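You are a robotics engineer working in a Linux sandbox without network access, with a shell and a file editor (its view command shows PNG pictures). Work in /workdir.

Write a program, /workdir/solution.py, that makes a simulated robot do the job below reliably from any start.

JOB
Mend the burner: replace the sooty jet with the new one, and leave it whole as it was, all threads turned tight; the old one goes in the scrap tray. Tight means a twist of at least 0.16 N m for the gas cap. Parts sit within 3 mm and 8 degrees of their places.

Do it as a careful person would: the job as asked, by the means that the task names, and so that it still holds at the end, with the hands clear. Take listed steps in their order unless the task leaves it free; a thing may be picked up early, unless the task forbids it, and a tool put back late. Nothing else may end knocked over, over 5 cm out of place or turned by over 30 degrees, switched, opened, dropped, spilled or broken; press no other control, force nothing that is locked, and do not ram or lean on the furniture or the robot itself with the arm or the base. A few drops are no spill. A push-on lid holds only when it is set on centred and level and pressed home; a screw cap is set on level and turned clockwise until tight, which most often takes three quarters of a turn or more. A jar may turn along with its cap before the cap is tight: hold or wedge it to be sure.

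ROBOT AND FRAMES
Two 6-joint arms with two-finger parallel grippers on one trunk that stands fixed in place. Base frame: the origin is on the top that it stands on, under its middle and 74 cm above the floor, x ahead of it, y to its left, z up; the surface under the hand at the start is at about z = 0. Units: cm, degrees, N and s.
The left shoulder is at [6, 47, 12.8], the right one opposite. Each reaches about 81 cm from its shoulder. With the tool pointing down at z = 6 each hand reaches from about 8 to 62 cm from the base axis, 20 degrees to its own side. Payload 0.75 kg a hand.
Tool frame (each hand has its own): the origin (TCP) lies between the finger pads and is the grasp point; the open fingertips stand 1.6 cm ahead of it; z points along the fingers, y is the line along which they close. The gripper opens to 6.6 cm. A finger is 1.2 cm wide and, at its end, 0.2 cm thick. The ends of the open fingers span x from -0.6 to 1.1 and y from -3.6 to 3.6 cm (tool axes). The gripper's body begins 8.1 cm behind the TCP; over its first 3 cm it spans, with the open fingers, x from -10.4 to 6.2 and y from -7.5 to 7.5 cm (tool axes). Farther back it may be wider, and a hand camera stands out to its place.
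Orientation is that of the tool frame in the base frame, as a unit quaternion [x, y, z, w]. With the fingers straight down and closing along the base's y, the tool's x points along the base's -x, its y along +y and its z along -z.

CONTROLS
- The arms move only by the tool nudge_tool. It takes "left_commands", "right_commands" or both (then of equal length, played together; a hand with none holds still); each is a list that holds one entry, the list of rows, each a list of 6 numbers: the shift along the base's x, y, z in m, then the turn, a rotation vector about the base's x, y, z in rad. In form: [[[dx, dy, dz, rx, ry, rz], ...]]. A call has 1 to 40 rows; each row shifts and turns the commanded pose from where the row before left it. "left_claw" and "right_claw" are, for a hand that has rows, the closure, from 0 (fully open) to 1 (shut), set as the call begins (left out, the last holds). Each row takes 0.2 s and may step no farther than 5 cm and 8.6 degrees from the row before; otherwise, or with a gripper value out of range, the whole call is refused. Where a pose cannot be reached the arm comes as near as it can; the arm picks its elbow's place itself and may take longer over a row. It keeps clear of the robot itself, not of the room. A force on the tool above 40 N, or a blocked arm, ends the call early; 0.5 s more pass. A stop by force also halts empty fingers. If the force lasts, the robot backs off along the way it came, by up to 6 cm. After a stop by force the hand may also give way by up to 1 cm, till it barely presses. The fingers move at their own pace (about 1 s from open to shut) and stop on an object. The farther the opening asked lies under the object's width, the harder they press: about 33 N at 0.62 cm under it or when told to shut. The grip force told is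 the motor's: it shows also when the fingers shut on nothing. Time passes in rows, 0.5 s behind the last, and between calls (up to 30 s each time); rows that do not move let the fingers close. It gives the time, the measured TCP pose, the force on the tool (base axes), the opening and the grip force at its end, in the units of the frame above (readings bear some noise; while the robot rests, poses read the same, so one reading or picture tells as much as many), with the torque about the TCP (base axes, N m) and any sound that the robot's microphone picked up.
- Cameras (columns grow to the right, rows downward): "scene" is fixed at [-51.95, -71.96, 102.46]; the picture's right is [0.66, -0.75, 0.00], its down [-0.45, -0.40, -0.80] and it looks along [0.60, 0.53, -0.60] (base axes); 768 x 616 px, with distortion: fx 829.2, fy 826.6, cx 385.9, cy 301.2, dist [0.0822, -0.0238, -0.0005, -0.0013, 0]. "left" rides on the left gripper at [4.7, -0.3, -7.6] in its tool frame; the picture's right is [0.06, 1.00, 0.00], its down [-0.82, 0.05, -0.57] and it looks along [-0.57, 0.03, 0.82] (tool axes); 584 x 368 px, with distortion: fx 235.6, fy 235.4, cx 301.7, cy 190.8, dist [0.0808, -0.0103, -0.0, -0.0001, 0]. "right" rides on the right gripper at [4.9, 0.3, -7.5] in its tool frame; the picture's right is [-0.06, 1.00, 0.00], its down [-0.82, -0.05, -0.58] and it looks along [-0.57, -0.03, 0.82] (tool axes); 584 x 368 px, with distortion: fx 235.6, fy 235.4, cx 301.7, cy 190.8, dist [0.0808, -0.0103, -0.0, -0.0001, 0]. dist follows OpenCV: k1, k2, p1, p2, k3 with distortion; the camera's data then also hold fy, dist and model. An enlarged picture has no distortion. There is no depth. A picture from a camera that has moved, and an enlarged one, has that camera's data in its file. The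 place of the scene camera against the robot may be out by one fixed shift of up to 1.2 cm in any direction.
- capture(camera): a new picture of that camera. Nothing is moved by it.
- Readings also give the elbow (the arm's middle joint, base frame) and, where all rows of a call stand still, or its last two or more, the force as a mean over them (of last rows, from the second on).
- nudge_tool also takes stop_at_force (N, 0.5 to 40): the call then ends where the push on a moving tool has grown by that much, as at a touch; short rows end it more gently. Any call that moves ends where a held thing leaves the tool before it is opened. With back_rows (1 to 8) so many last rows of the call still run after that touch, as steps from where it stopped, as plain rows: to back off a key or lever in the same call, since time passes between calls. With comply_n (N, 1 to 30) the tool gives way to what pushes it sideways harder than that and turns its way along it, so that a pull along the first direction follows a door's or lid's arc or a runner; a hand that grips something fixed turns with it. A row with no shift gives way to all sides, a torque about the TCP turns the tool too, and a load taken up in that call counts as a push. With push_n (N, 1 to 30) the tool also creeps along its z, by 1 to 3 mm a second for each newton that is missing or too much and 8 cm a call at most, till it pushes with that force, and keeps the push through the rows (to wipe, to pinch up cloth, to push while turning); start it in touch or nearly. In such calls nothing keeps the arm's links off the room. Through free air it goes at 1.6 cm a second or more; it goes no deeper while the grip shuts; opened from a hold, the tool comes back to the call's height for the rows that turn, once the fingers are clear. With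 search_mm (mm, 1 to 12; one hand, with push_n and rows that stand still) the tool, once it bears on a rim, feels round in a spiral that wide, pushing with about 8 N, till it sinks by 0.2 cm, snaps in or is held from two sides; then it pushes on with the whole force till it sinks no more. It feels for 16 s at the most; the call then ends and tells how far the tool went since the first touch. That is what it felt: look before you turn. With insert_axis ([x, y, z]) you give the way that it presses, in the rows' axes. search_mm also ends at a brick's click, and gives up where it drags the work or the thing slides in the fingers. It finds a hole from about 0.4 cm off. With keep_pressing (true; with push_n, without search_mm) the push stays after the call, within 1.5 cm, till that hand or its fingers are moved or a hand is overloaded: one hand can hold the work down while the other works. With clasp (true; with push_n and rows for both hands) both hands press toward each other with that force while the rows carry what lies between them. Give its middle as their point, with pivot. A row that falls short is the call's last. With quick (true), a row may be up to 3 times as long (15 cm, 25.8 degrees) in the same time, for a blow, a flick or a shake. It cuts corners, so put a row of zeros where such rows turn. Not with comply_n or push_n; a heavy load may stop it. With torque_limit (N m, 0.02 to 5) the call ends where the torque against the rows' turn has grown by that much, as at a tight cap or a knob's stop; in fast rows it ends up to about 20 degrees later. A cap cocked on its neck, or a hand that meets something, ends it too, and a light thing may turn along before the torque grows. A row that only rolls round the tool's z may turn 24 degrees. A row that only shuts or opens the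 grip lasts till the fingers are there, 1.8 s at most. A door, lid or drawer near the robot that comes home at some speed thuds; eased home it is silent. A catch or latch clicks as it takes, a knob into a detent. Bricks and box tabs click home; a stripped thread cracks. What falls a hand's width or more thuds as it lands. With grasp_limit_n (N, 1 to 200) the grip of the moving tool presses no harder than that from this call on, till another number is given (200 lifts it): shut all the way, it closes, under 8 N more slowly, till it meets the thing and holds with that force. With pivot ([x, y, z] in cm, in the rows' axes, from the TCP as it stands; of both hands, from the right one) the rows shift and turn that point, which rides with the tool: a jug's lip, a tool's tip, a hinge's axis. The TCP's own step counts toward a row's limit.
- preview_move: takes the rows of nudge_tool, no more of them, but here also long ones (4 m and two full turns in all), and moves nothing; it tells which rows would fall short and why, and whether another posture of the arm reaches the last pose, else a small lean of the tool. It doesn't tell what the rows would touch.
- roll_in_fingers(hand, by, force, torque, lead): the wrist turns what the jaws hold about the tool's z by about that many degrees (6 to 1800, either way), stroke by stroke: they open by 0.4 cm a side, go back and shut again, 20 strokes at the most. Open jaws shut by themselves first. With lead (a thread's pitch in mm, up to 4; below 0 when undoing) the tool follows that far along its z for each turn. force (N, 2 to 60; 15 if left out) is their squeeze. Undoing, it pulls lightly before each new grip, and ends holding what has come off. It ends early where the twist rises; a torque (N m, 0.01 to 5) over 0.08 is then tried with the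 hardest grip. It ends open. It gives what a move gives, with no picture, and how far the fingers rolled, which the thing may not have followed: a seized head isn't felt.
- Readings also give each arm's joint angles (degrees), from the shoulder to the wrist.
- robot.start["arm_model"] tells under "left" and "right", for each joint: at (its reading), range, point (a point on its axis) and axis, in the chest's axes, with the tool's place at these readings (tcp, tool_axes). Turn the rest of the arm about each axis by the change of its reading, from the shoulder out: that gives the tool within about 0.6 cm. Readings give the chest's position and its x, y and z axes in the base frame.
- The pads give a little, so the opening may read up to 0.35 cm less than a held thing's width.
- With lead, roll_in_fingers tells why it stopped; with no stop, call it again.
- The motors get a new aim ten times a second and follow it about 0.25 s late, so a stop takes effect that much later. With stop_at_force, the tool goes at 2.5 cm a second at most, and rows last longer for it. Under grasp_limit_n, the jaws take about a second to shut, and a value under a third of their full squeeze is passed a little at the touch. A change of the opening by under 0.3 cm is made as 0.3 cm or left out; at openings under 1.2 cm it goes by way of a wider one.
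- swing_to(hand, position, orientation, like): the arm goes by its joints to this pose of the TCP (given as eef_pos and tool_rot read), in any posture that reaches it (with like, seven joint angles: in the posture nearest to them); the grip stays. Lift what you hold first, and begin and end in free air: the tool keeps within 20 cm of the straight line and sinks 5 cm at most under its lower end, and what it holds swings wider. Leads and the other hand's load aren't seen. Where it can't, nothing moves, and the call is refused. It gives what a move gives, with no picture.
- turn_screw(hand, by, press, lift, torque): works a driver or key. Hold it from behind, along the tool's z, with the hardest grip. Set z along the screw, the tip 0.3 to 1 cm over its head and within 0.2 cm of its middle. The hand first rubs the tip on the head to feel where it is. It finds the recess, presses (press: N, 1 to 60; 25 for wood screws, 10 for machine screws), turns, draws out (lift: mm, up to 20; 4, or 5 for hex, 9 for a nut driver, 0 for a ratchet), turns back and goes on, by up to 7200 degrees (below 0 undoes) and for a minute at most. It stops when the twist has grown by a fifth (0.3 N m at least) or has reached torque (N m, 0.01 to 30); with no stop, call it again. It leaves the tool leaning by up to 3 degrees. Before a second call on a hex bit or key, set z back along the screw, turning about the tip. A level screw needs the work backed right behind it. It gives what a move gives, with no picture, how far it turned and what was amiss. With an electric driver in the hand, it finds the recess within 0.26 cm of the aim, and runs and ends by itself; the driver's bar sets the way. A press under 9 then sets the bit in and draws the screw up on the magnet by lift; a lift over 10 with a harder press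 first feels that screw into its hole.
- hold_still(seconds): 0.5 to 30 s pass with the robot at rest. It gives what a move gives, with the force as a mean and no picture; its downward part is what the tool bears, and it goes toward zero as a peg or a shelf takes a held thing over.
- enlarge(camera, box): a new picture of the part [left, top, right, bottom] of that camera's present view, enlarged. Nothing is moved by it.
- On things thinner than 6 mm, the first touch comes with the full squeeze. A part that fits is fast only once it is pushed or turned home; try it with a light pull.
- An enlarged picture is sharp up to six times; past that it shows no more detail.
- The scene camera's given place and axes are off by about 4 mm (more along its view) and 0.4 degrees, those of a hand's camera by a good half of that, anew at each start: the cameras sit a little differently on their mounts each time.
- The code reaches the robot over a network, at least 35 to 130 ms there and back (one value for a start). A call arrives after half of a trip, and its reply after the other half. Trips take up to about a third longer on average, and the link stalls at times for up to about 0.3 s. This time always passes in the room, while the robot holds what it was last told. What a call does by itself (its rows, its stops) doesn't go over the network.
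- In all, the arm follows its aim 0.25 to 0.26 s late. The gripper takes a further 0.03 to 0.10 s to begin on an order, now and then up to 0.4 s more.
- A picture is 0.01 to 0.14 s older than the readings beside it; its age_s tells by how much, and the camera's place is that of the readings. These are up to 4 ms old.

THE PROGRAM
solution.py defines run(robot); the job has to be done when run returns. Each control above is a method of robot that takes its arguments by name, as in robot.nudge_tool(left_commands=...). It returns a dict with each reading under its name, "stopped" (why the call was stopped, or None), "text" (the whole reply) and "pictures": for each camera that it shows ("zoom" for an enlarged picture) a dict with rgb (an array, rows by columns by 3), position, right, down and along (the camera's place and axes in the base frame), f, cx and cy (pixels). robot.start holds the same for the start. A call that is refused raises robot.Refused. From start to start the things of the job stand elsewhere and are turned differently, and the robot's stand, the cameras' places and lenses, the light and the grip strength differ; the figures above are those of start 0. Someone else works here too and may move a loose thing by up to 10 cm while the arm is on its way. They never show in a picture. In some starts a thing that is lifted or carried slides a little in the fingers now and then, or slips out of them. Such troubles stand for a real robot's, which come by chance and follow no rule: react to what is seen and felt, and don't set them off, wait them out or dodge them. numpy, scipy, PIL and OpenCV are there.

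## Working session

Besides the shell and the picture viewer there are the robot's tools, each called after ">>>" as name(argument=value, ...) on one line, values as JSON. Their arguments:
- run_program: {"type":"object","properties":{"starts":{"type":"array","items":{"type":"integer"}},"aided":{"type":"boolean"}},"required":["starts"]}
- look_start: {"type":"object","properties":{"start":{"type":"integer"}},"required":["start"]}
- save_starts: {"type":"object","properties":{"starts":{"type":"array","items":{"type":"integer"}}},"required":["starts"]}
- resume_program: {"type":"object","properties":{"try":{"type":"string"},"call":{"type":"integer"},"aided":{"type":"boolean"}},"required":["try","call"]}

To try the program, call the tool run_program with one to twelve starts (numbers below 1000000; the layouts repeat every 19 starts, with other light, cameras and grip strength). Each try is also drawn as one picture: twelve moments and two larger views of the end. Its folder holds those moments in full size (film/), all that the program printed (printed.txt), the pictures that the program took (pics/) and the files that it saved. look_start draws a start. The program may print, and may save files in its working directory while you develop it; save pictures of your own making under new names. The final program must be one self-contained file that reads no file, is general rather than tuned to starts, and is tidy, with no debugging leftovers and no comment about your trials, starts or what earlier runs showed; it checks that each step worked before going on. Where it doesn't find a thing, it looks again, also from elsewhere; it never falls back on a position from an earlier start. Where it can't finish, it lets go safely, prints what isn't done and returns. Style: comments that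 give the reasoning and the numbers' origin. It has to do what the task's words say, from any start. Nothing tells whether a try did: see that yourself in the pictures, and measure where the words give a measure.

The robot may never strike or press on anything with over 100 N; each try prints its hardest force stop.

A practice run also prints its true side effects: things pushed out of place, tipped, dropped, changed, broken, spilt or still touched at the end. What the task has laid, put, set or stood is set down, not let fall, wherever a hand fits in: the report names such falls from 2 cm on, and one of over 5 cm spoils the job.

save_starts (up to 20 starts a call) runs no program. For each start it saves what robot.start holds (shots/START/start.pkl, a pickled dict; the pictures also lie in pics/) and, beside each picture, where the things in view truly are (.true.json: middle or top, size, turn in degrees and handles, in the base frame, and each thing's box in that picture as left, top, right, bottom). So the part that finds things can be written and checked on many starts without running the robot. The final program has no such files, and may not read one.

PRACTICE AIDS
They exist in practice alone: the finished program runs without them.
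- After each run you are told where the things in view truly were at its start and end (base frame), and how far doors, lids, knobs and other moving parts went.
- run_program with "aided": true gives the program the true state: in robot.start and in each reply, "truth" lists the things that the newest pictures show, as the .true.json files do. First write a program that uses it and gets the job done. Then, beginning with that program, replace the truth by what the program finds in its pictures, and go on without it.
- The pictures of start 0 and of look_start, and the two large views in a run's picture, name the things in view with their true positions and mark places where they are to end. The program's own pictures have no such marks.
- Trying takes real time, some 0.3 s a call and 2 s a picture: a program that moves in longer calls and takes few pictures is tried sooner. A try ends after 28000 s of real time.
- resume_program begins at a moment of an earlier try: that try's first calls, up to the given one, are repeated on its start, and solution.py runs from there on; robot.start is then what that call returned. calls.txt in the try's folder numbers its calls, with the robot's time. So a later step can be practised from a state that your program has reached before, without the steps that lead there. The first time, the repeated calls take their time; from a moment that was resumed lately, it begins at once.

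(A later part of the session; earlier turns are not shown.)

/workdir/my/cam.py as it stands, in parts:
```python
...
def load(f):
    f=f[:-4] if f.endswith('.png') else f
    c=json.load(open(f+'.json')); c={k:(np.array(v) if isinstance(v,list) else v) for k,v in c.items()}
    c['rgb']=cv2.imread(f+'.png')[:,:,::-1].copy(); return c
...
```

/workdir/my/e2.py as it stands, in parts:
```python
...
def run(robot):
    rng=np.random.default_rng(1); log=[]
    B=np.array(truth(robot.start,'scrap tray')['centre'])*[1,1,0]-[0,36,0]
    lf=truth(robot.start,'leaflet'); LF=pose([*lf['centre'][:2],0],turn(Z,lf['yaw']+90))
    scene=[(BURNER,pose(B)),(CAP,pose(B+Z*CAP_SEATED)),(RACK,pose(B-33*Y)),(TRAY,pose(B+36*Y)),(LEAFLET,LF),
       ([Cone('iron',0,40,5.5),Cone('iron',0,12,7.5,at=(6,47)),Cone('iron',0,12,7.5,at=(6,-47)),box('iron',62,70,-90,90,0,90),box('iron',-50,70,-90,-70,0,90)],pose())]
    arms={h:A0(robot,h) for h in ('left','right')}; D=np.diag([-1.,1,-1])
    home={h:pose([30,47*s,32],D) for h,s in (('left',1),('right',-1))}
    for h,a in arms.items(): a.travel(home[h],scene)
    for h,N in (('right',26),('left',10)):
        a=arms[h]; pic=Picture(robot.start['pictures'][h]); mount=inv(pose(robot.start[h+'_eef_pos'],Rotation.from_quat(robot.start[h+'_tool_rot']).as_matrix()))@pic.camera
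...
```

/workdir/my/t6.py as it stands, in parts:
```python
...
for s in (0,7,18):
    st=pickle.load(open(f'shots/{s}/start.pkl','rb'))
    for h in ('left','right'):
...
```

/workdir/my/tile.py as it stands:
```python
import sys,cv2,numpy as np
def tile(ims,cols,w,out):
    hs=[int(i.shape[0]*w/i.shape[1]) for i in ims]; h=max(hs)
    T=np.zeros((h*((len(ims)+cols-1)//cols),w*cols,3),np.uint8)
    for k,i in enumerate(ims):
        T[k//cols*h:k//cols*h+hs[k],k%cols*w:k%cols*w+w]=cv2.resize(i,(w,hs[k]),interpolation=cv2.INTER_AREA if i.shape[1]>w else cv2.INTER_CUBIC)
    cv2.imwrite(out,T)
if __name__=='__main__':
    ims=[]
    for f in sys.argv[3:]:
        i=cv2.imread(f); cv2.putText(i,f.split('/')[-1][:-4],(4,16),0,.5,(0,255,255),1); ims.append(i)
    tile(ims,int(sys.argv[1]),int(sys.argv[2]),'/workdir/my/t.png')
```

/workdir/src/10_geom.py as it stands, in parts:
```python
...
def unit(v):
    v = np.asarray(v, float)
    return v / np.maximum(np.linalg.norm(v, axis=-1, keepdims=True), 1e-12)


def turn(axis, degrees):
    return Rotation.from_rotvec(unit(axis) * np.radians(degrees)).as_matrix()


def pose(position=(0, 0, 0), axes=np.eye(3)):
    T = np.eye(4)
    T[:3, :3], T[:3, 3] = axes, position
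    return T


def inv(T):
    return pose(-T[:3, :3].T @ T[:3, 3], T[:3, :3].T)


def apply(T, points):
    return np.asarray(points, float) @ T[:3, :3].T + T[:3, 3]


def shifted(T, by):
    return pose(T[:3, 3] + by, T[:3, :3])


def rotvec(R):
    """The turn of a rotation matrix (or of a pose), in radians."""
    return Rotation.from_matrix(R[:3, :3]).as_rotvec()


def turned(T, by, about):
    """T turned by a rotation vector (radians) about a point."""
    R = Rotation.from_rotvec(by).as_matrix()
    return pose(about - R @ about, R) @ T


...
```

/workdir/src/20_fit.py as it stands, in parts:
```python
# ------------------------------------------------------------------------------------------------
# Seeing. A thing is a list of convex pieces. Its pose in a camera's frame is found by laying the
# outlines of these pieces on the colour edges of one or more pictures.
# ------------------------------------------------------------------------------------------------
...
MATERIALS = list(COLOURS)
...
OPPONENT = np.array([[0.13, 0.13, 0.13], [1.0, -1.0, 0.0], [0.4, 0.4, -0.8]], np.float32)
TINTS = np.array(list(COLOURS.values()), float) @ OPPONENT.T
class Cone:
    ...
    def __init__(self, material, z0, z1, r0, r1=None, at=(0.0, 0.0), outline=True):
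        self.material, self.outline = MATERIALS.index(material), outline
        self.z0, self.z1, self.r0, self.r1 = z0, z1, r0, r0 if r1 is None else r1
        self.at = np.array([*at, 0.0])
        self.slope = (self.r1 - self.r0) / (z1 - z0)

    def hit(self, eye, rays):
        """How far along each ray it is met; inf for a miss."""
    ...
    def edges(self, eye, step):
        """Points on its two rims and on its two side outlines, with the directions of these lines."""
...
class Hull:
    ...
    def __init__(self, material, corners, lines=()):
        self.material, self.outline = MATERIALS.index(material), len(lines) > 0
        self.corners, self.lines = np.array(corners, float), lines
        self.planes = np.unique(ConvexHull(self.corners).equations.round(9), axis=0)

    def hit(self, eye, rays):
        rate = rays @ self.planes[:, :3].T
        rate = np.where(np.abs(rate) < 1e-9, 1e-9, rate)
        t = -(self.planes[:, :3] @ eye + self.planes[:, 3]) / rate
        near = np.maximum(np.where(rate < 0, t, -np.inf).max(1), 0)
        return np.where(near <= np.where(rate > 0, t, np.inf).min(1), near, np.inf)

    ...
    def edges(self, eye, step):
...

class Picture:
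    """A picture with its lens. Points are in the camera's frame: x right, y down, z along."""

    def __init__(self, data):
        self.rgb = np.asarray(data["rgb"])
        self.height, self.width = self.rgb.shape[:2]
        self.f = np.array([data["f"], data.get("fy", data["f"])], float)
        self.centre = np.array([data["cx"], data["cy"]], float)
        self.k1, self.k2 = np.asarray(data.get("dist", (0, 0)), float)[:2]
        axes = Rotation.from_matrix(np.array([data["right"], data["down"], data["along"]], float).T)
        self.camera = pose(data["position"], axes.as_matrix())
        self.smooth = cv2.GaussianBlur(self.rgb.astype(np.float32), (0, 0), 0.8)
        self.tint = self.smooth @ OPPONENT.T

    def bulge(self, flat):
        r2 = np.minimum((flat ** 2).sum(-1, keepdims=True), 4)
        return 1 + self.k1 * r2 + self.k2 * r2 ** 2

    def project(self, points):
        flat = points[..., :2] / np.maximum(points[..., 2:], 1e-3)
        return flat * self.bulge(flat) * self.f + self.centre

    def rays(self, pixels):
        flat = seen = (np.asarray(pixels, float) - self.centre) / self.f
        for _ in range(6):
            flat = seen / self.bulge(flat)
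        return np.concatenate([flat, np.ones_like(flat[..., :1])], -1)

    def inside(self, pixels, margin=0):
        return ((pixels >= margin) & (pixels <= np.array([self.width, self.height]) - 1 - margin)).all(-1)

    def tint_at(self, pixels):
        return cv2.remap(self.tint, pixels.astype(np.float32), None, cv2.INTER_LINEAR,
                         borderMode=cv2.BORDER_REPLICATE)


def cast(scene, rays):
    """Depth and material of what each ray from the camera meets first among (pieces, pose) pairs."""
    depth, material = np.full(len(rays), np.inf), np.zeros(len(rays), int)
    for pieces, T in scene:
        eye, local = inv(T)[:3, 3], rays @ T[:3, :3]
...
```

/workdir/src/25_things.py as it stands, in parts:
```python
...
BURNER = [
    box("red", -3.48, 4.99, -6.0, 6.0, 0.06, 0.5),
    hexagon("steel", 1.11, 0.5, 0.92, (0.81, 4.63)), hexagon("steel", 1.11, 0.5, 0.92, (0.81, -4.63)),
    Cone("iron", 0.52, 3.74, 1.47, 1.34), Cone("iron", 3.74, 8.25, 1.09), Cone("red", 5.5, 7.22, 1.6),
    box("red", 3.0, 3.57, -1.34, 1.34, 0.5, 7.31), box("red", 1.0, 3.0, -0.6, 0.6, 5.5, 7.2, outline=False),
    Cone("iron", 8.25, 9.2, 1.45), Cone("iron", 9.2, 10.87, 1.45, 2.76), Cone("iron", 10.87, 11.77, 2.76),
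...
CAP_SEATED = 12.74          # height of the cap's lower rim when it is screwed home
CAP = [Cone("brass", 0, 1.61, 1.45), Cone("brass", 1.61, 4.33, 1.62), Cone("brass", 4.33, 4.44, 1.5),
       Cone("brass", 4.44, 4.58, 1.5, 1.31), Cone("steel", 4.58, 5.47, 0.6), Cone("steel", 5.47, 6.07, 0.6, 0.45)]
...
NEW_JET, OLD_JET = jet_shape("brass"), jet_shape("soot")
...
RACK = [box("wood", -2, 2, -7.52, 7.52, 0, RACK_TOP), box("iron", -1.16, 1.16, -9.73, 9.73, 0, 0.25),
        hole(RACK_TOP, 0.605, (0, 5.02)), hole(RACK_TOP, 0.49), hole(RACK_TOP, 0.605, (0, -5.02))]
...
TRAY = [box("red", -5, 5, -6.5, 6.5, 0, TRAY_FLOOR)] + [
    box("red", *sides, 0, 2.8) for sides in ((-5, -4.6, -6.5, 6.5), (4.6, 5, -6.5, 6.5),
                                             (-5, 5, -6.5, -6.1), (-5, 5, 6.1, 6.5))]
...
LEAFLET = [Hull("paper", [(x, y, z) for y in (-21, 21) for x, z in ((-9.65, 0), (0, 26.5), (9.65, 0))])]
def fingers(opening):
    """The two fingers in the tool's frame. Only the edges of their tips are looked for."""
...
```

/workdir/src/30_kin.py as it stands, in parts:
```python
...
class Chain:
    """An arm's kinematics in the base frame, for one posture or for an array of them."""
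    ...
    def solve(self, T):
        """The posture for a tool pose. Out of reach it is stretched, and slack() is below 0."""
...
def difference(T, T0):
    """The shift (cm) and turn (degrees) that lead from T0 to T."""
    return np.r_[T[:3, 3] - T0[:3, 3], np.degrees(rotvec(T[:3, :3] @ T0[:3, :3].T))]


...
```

```bash
cd /workdir; export OMP_NUM_THREADS=1
cat > my/t11.py <<'E'
exec(open('/workdir/my/dev.py').read())
obs=pickle.load(open('my/obs.pkl','rb'))
for run in ('012_start16','012_start4','012_start7'):
  for h in ('right','left'):
    O=[o for o in obs if o['run']==run and o['h']==h]; ch=Chain(O[0]['am'],np.array([0,0,12.8]))
    Q=np.array([o['q'] for o in O]); A=np.array([ch.solve(o['aim']) for o in O]); lag=(A-Q)[1:]; dirn=np.diff(A,axis=0)
    d=np.array([difference(o['read'],o['aim']) for o in O]); print(run,h,'read-aim mean',d.mean(0).round(2),'sd',d.std(0).round(2))
    f=lambda m:' '.join('%5.2f(%.2f)'%(lag[m[:,j],j].mean(),lag[m[:,j],j].std()) if m[:,j].any() else '-' for j in range(6))
    print('   up  ',f(dirn>1.9)); print('   down',f(dirn<-1.9))
E
python3 my/t11.py
```

```text
012_start16 right read-aim mean [-0.14 -0.38 -0.07 -1.05  0.47  0.02] sd [0.18 0.21 0.34 0.71 1.03 0.68]
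   up   -0.18(0.61)  0.77(0.45)  0.59(0.35)  0.86(1.06) -0.82(0.90)  0.71(1.21)
   down  0.18(0.51) -0.34(1.09) -0.77(0.42) -0.46(1.47) -1.33(0.98) -0.74(1.25)
012_start16 left read-aim mean [-0.1   0.26 -0.12  0.84  0.63 -0.11] sd [0.16 0.23 0.42 0.73 0.78 0.75]
   up   -0.05(0.43)  0.49(0.46)  0.60(0.59)  2.14(2.40) -1.02(0.94)  0.86(0.20)
   down -0.24(0.56) -1.00(0.72) -0.56(0.79) -0.34(0.77) -1.69(0.79) -1.36(2.04)
012_start4 right read-aim mean [-0.07 -0.27 -0.26 -0.73  0.49  0.05] sd [0.22 0.22 0.36 0.77 0.85 0.48]
   up   -0.24(0.46)  0.48(0.49)  0.32(0.45)  0.30(0.80) -0.54(0.62) -0.03(0.46)
   down  0.36(0.68) -1.26(0.36) -0.71(0.31) -0.00(0.59) -1.07(0.58)  0.00(0.82)
012_start4 left read-aim mean [-0.12 -0.08 -0.82  0.98  0.65  0.18] sd [0.21 0.16 0.64 1.03 0.44 0.28]
   up    0.37(0.05) -0.03(0.36)  0.05(0.55)  0.35(0.50)  0.29(0.23)  0.14(0.24)
   down  0.06(0.16) -1.69(0.53) -0.56(0.51) -0.68(0.46) -0.13(1.14)  0.33(0.19)
012_start7 right read-aim mean [ 0.01 -0.31  0.   -1.22  0.59  0.01] sd [0.2  0.22 0.48 0.88 1.02 0.66]
   up    0.06(0.79)  0.67(1.07)  1.19(0.69)  0.34(2.02) -1.13(1.22)  1.61(2.62)
   down  0.14(0.62) -0.41(1.50) -0.00(1.25) -1.77(3.10) -1.69(1.84) -0.74(2.30)
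012_start7 left read-aim mean [-0.17  0.23  0.29  0.68  0.67 -0.31] sd [0.14 0.17 0.46 0.9  0.5  0.93]
   up   -0.02(0.74)  0.37(0.83)  0.79(0.75)  1.44(3.03) -1.22(1.06) -0.78(3.57)
   down  0.15(0.47) -0.87(0.94)  0.93(1.08) -1.00(3.45) -2.23(0.81)  0.24(2.57)
```

```bash
cd /workdir; export OMP_NUM_THREADS=1; mkdir -p my/old; cp -r src my/old/src_ctx2; python3 - <<'E'
s=open('/workdir/src/20_fit.py').read()
head=s[:s.index('class Picture:')]
head=head.replace("Its pose in a camera's frame is found","Its pose is found")
head=head.replace('''        self.slope = (self.r1 - self.r0) / (z1 - z0)
''','''        self.slope = (self.r1 - self.r0) / (z1 - z0)
        self.middle = self.at + Z * (z0 + z1) / 2
''').replace('''        self.planes = np.unique(''','''        self.middle = self.corners.mean(0)
        self.planes = np.unique(''')
tail='''class Picture:
    """A picture with its lens and its camera's pose (x right, y down, z along the view)."""

    def __init__(self, data):
        self.rgb = np.asarray(data["rgb"])
        self.size = np.array(self.rgb.shape[1::-1])
        self.f = np.array([data["f"], data.get("fy", data["f"])], float)
        self.centre = np.array([data["cx"], data["cy"]], float)
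        self.k1, self.k2 = np.asarray(data.get("dist", (0, 0)), float)[:2]
        axes = Rotation.from_matrix(np.array([data["right"], data["down"], data["along"]], float).T)
        self.camera = pose(data["position"], axes.as_matrix())
        self.smooth = cv2.GaussianBlur(self.rgb.astype(np.float32), (0, 0), 0.8)
        self.tint = self.smooth @ OPPONENT.T

    @property
    def eye(self):
        return self.camera[:3, 3]

    def depth(self, points):
        return (points - self.eye) @ self.camera[:3, 2]

    def bulge(self, flat):
        r2 = np.minimum((flat ** 2).sum(-1, keepdims=True), 4)
        return 1 + self.k1 * r2 + self.k2 * r2 ** 2

    def project(self, points):
        local = (points - self.eye) @ self.camera[:3, :3]
        flat = local[..., :2] / np.maximum(local[..., 2:], 1e-3)
        return flat * self.bulge(flat) * self.f + self.centre

    def rays(self, pixels):
        """The ways from the eye through pixels, each as long as one unit of depth."""
        flat = seen = (np.asarray(pixels, float) - self.centre) / self.f
        for _ in range(6):
            flat = seen / self.bulge(flat)
        return np.concatenate([flat, np.ones_like(flat[..., :1])], -1) @ self.camera[:3, :3].T

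    def shows(self, points, margin=4):
        pixels = self.project(points)
        return (self.depth(points) > 1) & ((pixels >= margin) & (pixels < self.size - margin)).all(-1)

    def tint_at(self, pixels):
        return cv2.remap(self.tint, pixels.astype(np.float32), None, cv2.INTER_LINEAR,
                         borderMode=cv2.BORDER_REPLICATE)


def cast(scene, eye, rays):
    """Depth and material of what each ray from the eye meets first among (pieces, pose) pairs."""
    depth, material = np.full(len(rays), np.inf), np.zeros(len(rays), int)
    for pieces, T in scene:
        origin, local = apply(inv(T), eye), rays @ T[:3, :3]
        for piece in pieces:
            t = piece.hit(origin, local)
            material[t < depth] = piece.material
            depth = np.minimum(depth, t)
    return depth, material


class Outline:
    """The points of a thing's edges that should show in a picture, each with its step in colour."""

    def __init__(self, picture, pieces, T, others=(), spacing=5.0):
        self.picture = picture
        eye = apply(inv(T), picture.eye)
        points, along = map(np.vstack, zip(*(
            piece.edges(eye, spacing * np.linalg.norm(piece.middle - eye) / picture.f[0])
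            for piece in pieces if piece.outline)))
        keep = picture.shows(apply(T, points))
        self.points, self.along = points[keep], along[keep]
        pixels, normals = self.place(T)
        rays = picture.rays(np.vstack([pixels - 1.5 * normals, pixels + 1.5 * normals]))
        depth, material = (a.reshape(2, -1) for a in cast([(pieces, T), *others], picture.eye, rays))
        # An edge shows if neither side is covered by something nearer and one side is its own surface.
        own = picture.depth(apply(T, self.points))
        step = TINTS[material[1]] - TINTS[material[0]]
        keep = (np.abs(depth.min(0) - own) < 0.25 + 12 * own / picture.f[0]) & (np.linalg.norm(step, axis=1) > 11)
        self.points, self.along, self.step = self.points[keep], self.along[keep], unit(step[keep])

    def place(self, T):
        """The pixels of the points, and the outline's normals there."""
        pixels = self.picture.project(apply(T, self.points))
        d = unit(self.picture.project(apply(T, self.points + 0.01 * self.along)) - pixels)
        return pixels, np.c_[-d[:, 1], d[:, 0]]

    def strength(self, pixels, normals, offsets):
        """For each point and offset along its normal: the expected colour step, as a share of the
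        brightness there."""
        sideways = np.c_[normals[:, 1], -normals[:, 0]][:, None]
        line = pixels[:, None] + normals[:, None] * np.r_[offsets[0] - 1, offsets, offsets[-1] + 1][:, None]
        tint = sum(self.picture.tint_at(line + k * sideways) for k in (-1.5, 0, 1.5)) / 3
        rise = ((tint[:, 2:] - tint[:, :-2]) * self.step[:, None]).sum(-1)
        return rise / (tint[..., 0].mean(1, keepdims=True) + 8)

    def match(self, T, reach):
        """The nearest good edge within reach (pixels) of each point: its pixel, normal and worth."""
        pixels, normals = self.place(T)
        offsets = np.arange(-reach - 1, reach + 2.0)
        s = self.strength(pixels, normals, offsets)
        peaks = np.where((s[:, 1:-1] >= s[:, :-2]) & (s[:, 1:-1] > s[:, 2:]), s[:, 1:-1], 0)
        best = 1 + np.argmax(peaks * np.exp(-0.5 * (offsets[1:-1] / reach) ** 2), 1)
        before, top, after = (s[np.arange(len(s)), best + k] for k in (-1, 0, 1))
        fine = np.clip(0.5 * (before - after) / np.minimum(before - 2 * top + after, -1e-6), -0.5, 0.5)
        worth = np.clip((peaks[np.arange(len(s)), best - 1] - 0.04) / 0.14, 0, 1)
        return pixels + (offsets[best] + fine)[:, None] * normals, normals, worth


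class Fit:
    """A fitted pose, and the share of the expected outline that was found where that pose puts it."""

    def __init__(self, T, support=0.0):
        self.pose, self.support = T, support


def fit(pictures, pieces, T, pivot, prior, others=(), reaches=(12, 8, 6, 4, 3, 3)):
    """Refines the pose T of a thing. prior(T) gives what else is known of the pose, as misfits in
    standard deviations; pivot is the thing's point to turn about."""
    support = 0.0
    for reach in reaches:
        outlines = [o for o in (Outline(p, pieces, T, others) for p in pictures) if len(o.points) > 15]
        if not outlines:
            return Fit(T)
        matches = [o.match(T, reach) for o in outlines]
        worth = np.concatenate([m[2] for m in matches])

        def misfit(T):
            return np.concatenate([((o.picture.project(apply(T, o.points)) - pixels) * normals).sum(1)
                                   for o, (pixels, normals, _) in zip(outlines, matches)])

        def moved(x):
            return shifted(turned(T, x[3:], apply(T, pivot)), x[:3])

        for scale in np.array([1.0, 0.7, 0.5, 0.35]) * reach:
            r, p = misfit(T), prior(T)
            probes = [moved(1e-4 * e) for e in np.eye(6)]
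            J = np.array([misfit(q) - r for q in probes]).T / 1e-4
            Jp = np.array([prior(q) - p for q in probes]).T / 1e-4
            # Neighbouring points err together, so each counts as if it were good to 2 pixels.
            w = worth / (1 + (r / scale) ** 2) ** 2 / 4
            T = moved(-np.linalg.solve(J.T * w @ J + Jp.T @ Jp + 1e-6 * np.eye(6), J.T @ (w * r) + Jp.T @ p))
        support = float(np.mean(np.minimum(2 * worth, 1) * (np.abs(misfit(T)) < 1.5)))
    return Fit(T, support)


def near(T0, pivot, cm, degrees):
    """A prior that keeps a thing near T0; cm and degrees may be given for each of its own axes."""
    back = inv(T0)

    def prior(T):
        return np.r_[(apply(back @ T, pivot) - pivot) / cm, np.degrees(rotvec(back @ T)) / degrees]
    return prior


def slide(picture, pieces, T, pivot, cm, others=(), level=False):
    """Slides a thing's whole outline over the picture, by up to cm, and gives the two poses at which
    it lies best on the picture's edges, with their scores. With level the thing keeps its height."""
    outline = Outline(picture, pieces, T, others, spacing=8.0)
    if len(outline.points) < 10:
        return []
    pixels, normals = outline.place(T)
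    middle = apply(T, pivot)
    stride = max(1, round(cm * picture.f[0] / picture.depth(middle) / 14))
    steps = np.arange(-14, 15) * stride
    at = pixels[:, None] + np.stack(np.meshgrid(steps, steps), -1).reshape(1, -1, 2)
    ahead, behind = (picture.tint_at(at + k * (1 + stride) * normals[:, None]) for k in (1, -1))
    rise = ((ahead - behind) * outline.step[:, None]).sum(-1) / ((ahead + behind)[..., 0] / 2 + 8)
    score = np.clip(rise, -0.2, 0.6).mean(0).reshape(len(steps), -1).astype(np.float32)
    rows, columns = np.nonzero(score >= cv2.dilate(score, np.ones((5, 5))))
    found = []
    for k in np.argsort(-score[rows, columns])[:2]:
        ray = picture.rays(picture.project(middle) + steps[[columns[k], rows[k]]])
        depth = (middle[2] - picture.eye[2]) / min(ray[2], -0.1) if level else picture.depth(middle)
        found.append((score[rows[k], columns[k]], shifted(T, picture.eye + depth * ray - middle)))
    return found


def best_fit(pictures, pieces, pivot, guesses, others, reach, level=False, tries=2):
    """The best fit from some guesses (pose, its spread in cm, its spread in degrees), each of which may
    be off by reach (cm)."""
    starts = [(score, T, spread) for T0, *spread in guesses
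              for score, T in slide(pictures[0], pieces, T0, pivot, reach, others, level)]
    best = Fit(guesses[0][0])
    for _, T, spread in sorted(starts, key=lambda start: -start[0])[:tries]:
        found = fit(pictures, pieces, T, pivot, near(T, pivot, *spread), others)
        if found.support > best.support:
            best = found
        if best.support > 0.85:
            break
    return best


'''
open('/workdir/src/20_fit.py','w').write(head+tail)
E
cat > my/dev.py <<'E'
import json,glob,sys,os,pickle,time
sys.path.insert(0,'/workdir/my')
from tile import tile
for _f in sorted(glob.glob('/workdir/src/[0-8]*.py')): exec(compile(open(_f).read(),_f,'exec'))
np.set_printoptions(precision=3,suppress=True,linewidth=200)
def loadpic(f):
    f=f[:-4] if f.endswith('.png') else f
    if not os.path.exists(f+'.json'):
        a,b=f.split("/"); f=(glob.glob(f"/workdir/runs/{a}/pics/{b}*.json") or glob.glob(f"/workdir/runs/{a}*/pics/{b}*.json"))[0][:-5]
    c=json.load(open(f+'.json')); c['rgb']=cv2.imread(f+'.png')[:,:,::-1].copy(); return Picture(c)
def overlay(p,scene,k=2,text='',only=None):
    im=cv2.resize(p.rgb[:,:,::-1],None,fx=k,fy=k,interpolation=cv2.INTER_CUBIC)
    im=(255*(im/255.)**.75).astype(np.uint8)
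    for i,(pieces,T) in enumerate(scene[:only]):
        if not any(q.outline for q in pieces): continue
        o=Outline(p,pieces,T,scene[:i]+scene[i+1:])
        if not len(o.points): continue
        px,n=o.place(T); m,_,w=o.match(T,3)
        for a,b,c in zip(px,m,w):
            ok=c>.3 and np.linalg.norm(a-b)<1.5
            cv2.circle(im,tuple(((a+.5)*k*16-8).astype(int)),int(16*max(1,k*.7)),(0,255,255) if ok else (255,0,255),-1,cv2.LINE_AA,4)
    cv2.putText(im,text,(5,14*k),0,.45*k,(255,255,255),k)
    return im
def truths(s):
    d={}
    for f in glob.glob(f'/workdir/shots/{s}/pics/*.true.json'):
        j=json.load(open(f))
        for t in (j if isinstance(j,list) else j.get('things',j.get('truth',[]))):
            if 'centre' in t: d[t['name']]=t
    return d
E
cat > my/t12.py <<'E'
exec(open('/workdir/my/dev.py').read())
# colour statistics per material in the start pictures (scene camera) and in the 012 runs
def stats(p,scene,tag):
    u=np.stack(np.meshgrid(np.arange(p.size[0]),np.arange(p.size[1])),-1).reshape(-1,2); r=p.rays(u)
    d,m=cast(scene,p.eye,r); m=m.reshape(p.size[::-1]); P=p.eye+r*(-p.eye[2]/np.minimum(r[:,2],-1e-3))[:,None]
    tb=((P[:,0]>10)&(P[:,0]<38)&(abs(P[:,1])<35)).reshape(m.shape)&(m==0); t=np.median(p.smooth[tb&(p.smooth[...,1]>p.smooth[...,0]*1.05)],0); out=f'{tag} table {t.round(0)}'
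    for name in ('red','brass','wood','paper','iron'):
        k=cv2.erode((m==MATERIALS.index(name)).astype(np.uint8),np.ones((5,5)))>0
        if k.sum()>10: c=np.median(p.smooth[k]/t,0); out+=f' | {name} {np.log(c[0]/c[1]):.2f} {np.log(c[2]/c[1]):.2f} {np.log(c[1]):.2f}'
    print(out)
for s in range(19):
    st=pickle.load(open(f'shots/{s}/start.pkl','rb')); T=truths(s); B=np.array(T['scrap tray']['centre'])*[1,1,0]-36*Y
    sc=[(BURNER,pose(B)),(CAP,pose(B+Z*CAP_SEATED)),(RACK,pose(B-33*Y)),(TRAY,pose(B+36*Y))]
    if 'leaflet' in T: lf=T['leaflet']; sc.append((LEAFLET,pose([*lf['centre'][:2],0],turn(Z,lf['yaw']+90))))
    stats(Picture(st['pictures']['scene']),sc,s)
E
python3 my/t12.py
```

```text
0 table [84. 99. 80.] | red 0.60 0.13 -0.59 | brass 0.26 -0.25 -0.42 | wood 0.14 0.14 -0.65 | paper 0.14 0.13 0.30 | iron 0.21 0.14 -0.77
1 table [ 95. 112.  94.] | red 0.61 0.14 -0.60 | brass 0.25 -0.25 -0.43 | wood 0.34 -0.12 -0.05 | paper 0.14 0.12 0.33 | iron 0.23 0.14 -0.74
2 table [ 90. 103.  87.] | red 0.40 0.13 -0.47 | brass 0.23 -0.21 -0.36 | wood 0.28 -0.08 -0.17 | paper 0.14 0.12 0.42 | iron 0.26 0.16 -0.71
3 table [101. 112.  91.] | red 0.51 0.14 -0.46 | brass 0.22 -0.11 -0.47 | wood 0.21 0.03 -0.46 | iron 0.46 0.14 -0.54
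4 table [123. 134. 103.] | red 0.54 0.13 -0.73 | brass 0.31 -0.23 -0.63 | wood 0.27 -0.02 -0.72 | paper 0.15 0.15 0.26 | iron 0.28 0.13 -0.82
5 table [ 95. 110.  94.] | red 0.51 0.12 -0.49 | brass 0.23 -0.23 -0.43 | wood 0.14 0.01 -0.46 | iron 0.40 0.09 -0.54
6 table [111. 128. 107.] | red 0.62 0.14 -0.57 | brass 0.25 -0.28 -0.51 | wood 0.25 0.12 -0.57 | paper 0.14 0.13 0.33 | iron 0.23 0.13 -0.81
7 table [104. 115.  93.] | red 0.16 0.18 -0.68 | brass 0.12 -0.16 -0.26 | wood 0.11 -0.06 -0.14 | paper 0.14 0.17 -0.39 | iron 0.26 0.17 -0.75
8 table [109. 128. 111.] | red 0.59 0.13 -0.63 | brass 0.23 -0.32 -0.46 | wood 0.28 -0.06 -0.55 | iron 0.26 0.13 -0.84
9 table [ 98. 106.  86.] | red 0.51 0.13 -0.53 | brass 0.24 -0.16 -0.43 | wood 0.23 0.07 -0.56 | paper 0.18 0.08 -0.24 | iron 0.24 0.13 -0.66
10 table [ 87. 102.  86.] | red 0.58 0.14 -0.54 | brass 0.25 -0.19 -0.47 | iron 0.34 0.14 -0.79
11 table [ 99. 111.  95.] | red 0.47 0.13 -0.53 | brass 0.21 -0.12 -0.54 | wood 0.16 0.06 -0.08 | iron 0.51 0.10 -0.50
12 table [89. 99. 82.] | red 0.67 0.13 -0.54 | brass 0.25 -0.22 -0.47 | wood 0.15 0.12 -0.66 | paper 0.15 0.12 -0.23 | iron 0.27 0.12 -0.73
13 table [ 95. 107.  91.] | red 0.47 0.15 -0.49 | brass 0.20 -0.01 -0.35 | wood 0.27 -0.01 -0.49 | paper 0.13 0.13 0.35 | iron 0.28 0.15 -0.74
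14 table [100. 117. 103.] | red 0.61 0.13 -0.56 | brass 0.24 -0.28 -0.44 | wood 0.12 0.02 -0.60 | paper 0.13 0.12 0.32 | iron 0.26 0.11 -0.74
15 table [104. 116.  96.] | red 0.65 0.13 -0.55 | brass 0.23 -0.24 -0.41 | wood 0.15 0.14 -0.35 | paper 0.14 0.12 0.29 | iron 0.16 0.15 -0.53
16 table [106. 128. 112.] | red 0.58 0.12 -0.43 | brass 0.23 -0.33 -0.34 | wood 0.31 -0.13 -0.09 | paper 0.13 0.11 0.40 | iron 0.10 0.17 -0.43
17 table [ 87. 102.  88.] | red 0.58 0.13 -0.47 | brass 0.22 -0.21 -0.37 | wood 0.26 -0.04 -0.31 | iron 0.23 0.16 -0.66
18 table [102. 115.  98.] | red 0.62 0.13 -0.52 | brass 0.23 -0.29 -0.40 | wood 0.30 -0.10 -0.21 | paper 0.13 0.11 0.28 | iron 0.23 0.11 -0.70
```

```bash
cd /workdir; export OMP_NUM_THREADS=1; cat > my/t12.py <<'E'
exec(open('/workdir/my/dev.py').read())
obs=pickle.load(open('my/obs.pkl','rb'))
def feat(p): l=np.log(p.smooth+8); return np.stack([l[...,0]-l[...,1],l[...,2]-l[...,1],l[...,1]],-1)
for run,s in (('012_start16',16),('012_start4',4),('012_start7',7)):
    log=pickle.load(open(f'runs/{run}/log.pkl','rb'))[0]; O=[o for o in obs if o['run']==run]; T=truths(s); B=O[0]['B']; j=T['new jet']
    ax=turn(Z,j['yaw'])@turn(Y,81.4); J=pose(np.array(j['centre'])-2.5*ax[:,2],ax); lf=T['leaflet']
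    acc={}
    for l,o in list(zip(log,O))[::2]:
        p=Picture(l['pic']); p.camera=pose(B)@inv(o['Tco']); F=feat(p)
        sc=dict(burner=(BURNER,pose(B)),cap=(CAP,pose(B+Z*CAP_SEATED)),rack=(RACK,pose(B-33*Y)),tray=(TRAY,pose(B+36*Y)),leaf=(LEAFLET,pose([*lf['centre'][:2],0],turn(Z,lf['yaw']+90))),jet=(NEW_JET,J),fing=(fingers(6.6),p.camera@inv(o['Mc'])))
        u=np.stack(np.meshgrid(np.arange(p.size[0]),np.arange(200)),-1).reshape(-1,2); r=p.rays(u); D=[cast([v],p.eye,r) for v in sc.values()]
        k=np.argmin([d for d,m in D],0); hit=np.isfinite(np.min([d for d,m in D],0)); M=np.choose(k,[m for d,m in D]); F=F[:200].reshape(-1,3)
        P=p.eye+r*(-p.eye[2]/np.minimum(r[:,2],-1e-3))[:,None]; tb=(P[:,0]>10)&(P[:,0]<38)&(abs(P[:,1])<35)&~hit; t=np.median(F[tb],0); acc.setdefault((o['h'],'table'),[]).append(F[tb]-t); acc.setdefault((o['h'],'abs'),[]).append(t[None])
        for i,n in enumerate(sc):
            for m in set(M[hit&(k==i)]):
                mk=cv2.erode((hit&(k==i)&(M==m)).reshape(200,-1).astype(np.uint8),np.ones((3,3))).ravel()>0
                if mk.any(): acc.setdefault((o['h'],n+' '+MATERIALS[m]),[]).append(F[mk]-t)
    for (h,n),v in sorted(acc.items()):
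        v=np.vstack(v)
        if h=='right' or n in('abs','jet brass'): print(s,h[0],n.ljust(13),len(v),*np.percentile(v,[10,50,90],0).T.round(2))
for n,pts in (('009/112',None),):
    pass
E
python3 my/t12.py | grep -v -e hole -e 'rack iron' -e 'cap steel'; python3 my/tile.py 3 600 runs/009_start12/pics/1{11,12,22,23,39,40}*.png
```

```text
16 l abs           5 [-0.19 -0.18 -0.18] [-0.15 -0.15 -0.15] [4.97 4.98 5.07]
16 l jet brass     1361 [0.22 0.27 0.31] [-0.38 -0.33 -0.24] [-0.37 -0.2   0.08]
16 r abs           15 [-0.21 -0.21 -0.21] [-0.13 -0.12 -0.12] [4.83 4.88 4.93]
16 r burner iron   15408 [0.12 0.17 0.32] [0.1  0.13 0.16] [-0.88 -0.76 -0.51]
16 r burner red    68555 [0.38 0.52 0.57] [0.08 0.09 0.13] [-0.75 -0.45 -0.35]
16 r burner steel  7947 [0.1  0.14 0.17] [0.1  0.13 0.17] [-0.43 -0.05  0.18]
16 r cap brass     26047 [0.22 0.27 0.32] [-0.44 -0.25 -0.17] [-0.54 -0.41  0.13]
16 r fing finger   225540 [0.09 0.12 0.15] [0.09 0.14 0.17] [-0.84 -0.71 -0.48]
16 r jet brass     1293 [0.21 0.26 0.3 ] [-0.4  -0.33 -0.2 ] [-0.35 -0.08  0.14]
16 r leaf paper    85321 [0.12 0.13 0.42] [0.1  0.13 0.14] [-0.63  0.27  0.35]
16 r rack wood     156 [0.21 0.22 0.23] [0.01 0.04 0.05] [-0.63 -0.57 -0.48]
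16 r table         580662 [-0.02  0.    0.02] [-0.01  0.    0.02] [-0.09  0.    0.06]
16 r tray red      14449 [0.32 0.64 0.73] [0.09 0.12 0.14] [-0.83 -0.66 -0.46]
4 l abs           5 [-0.15 -0.15 -0.14] [-0.19 -0.19 -0.18] [4.97 5.01 5.02]
4 l jet brass     159 [0.19 0.26 0.31] [-0.33 -0.22 -0.1 ] [-0.45 -0.28 -0.07]
4 r abs           15 [-0.14 -0.14 -0.13] [-0.18 -0.18 -0.17] [4.97 5.01 5.08]
4 r burner iron   18830 [0.11 0.15 0.3 ] [0.11 0.15 0.18] [-0.93 -0.79 -0.52]
4 r burner red    73049 [0.39 0.53 0.59] [0.08 0.1  0.15] [-0.77 -0.47 -0.36]
4 r burner steel  8292 [0.1  0.15 0.18] [0.09 0.13 0.18] [-0.5  -0.05  0.18]
4 r cap brass     25457 [0.22 0.28 0.32] [-0.45 -0.26 -0.17] [-0.55 -0.42  0.15]
4 r fing finger   292965 [0.07 0.1  0.13] [0.11 0.17 0.19] [-0.89 -0.76 -0.47]
4 r jet brass     1308 [0.23 0.3  0.34] [-0.38 -0.27 -0.18] [-0.51 -0.33 -0.17]
4 r leaf paper    55801 [0.12 0.13 0.33] [0.08 0.13 0.14] [-0.56  0.27  0.36]
4 r rack wood     1072 [0.06 0.21 0.24] [-0.08 -0.01  0.05] [-0.62 -0.37 -0.18]
4 r table         599034 [-0.02  0.    0.02] [-0.01  0.    0.02] [-0.08  0.    0.07]
4 r tray red      30131 [0.34 0.67 0.76] [0.11 0.14 0.16] [-0.87 -0.69 -0.46]
7 l abs           5 [-0.1 -0.1 -0.1] [-0.23 -0.23 -0.22] [4.83 4.84 4.87]
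7 l jet brass     611 [0.21 0.27 0.31] [-0.35 -0.28 -0.18] [-0.33 -0.15 -0.01]
7 r abs           15 [-0.07 -0.07 -0.06] [-0.22 -0.22 -0.22] [4.79 4.83 4.87]
7 r burner iron   13911 [0.1  0.13 0.26] [0.13 0.16 0.18] [-0.82 -0.72 -0.49]
7 r burner red    72157 [0.35 0.48 0.54] [0.09 0.11 0.15] [-0.71 -0.43 -0.32]
7 r burner steel  7938 [0.1  0.13 0.15] [0.12 0.14 0.16] [-0.39 -0.03  0.2 ]
7 r cap brass     24683 [0.21 0.26 0.31] [-0.41 -0.18 -0.1 ] [-0.53 -0.39  0.14]
7 r fing finger   206715 [0.08 0.1  0.11] [0.13 0.17 0.19] [-0.79 -0.67 -0.47]
7 r jet brass     2244 [0.22 0.28 0.33] [-0.44 -0.32 -0.17] [-0.35 -0.13  0.3 ]
7 r leaf paper    172763 [0.12 0.13 0.28] [0.09 0.11 0.13] [-0.46  0.32  0.39]
7 r table         606000 [-0.02  0.    0.02] [-0.01  0.    0.02] [-0.1   0.    0.06]
7 r tray red      18252 [0.37 0.63 0.74] [0.12 0.15 0.16] [-0.77 -0.64 -0.5 ]
```

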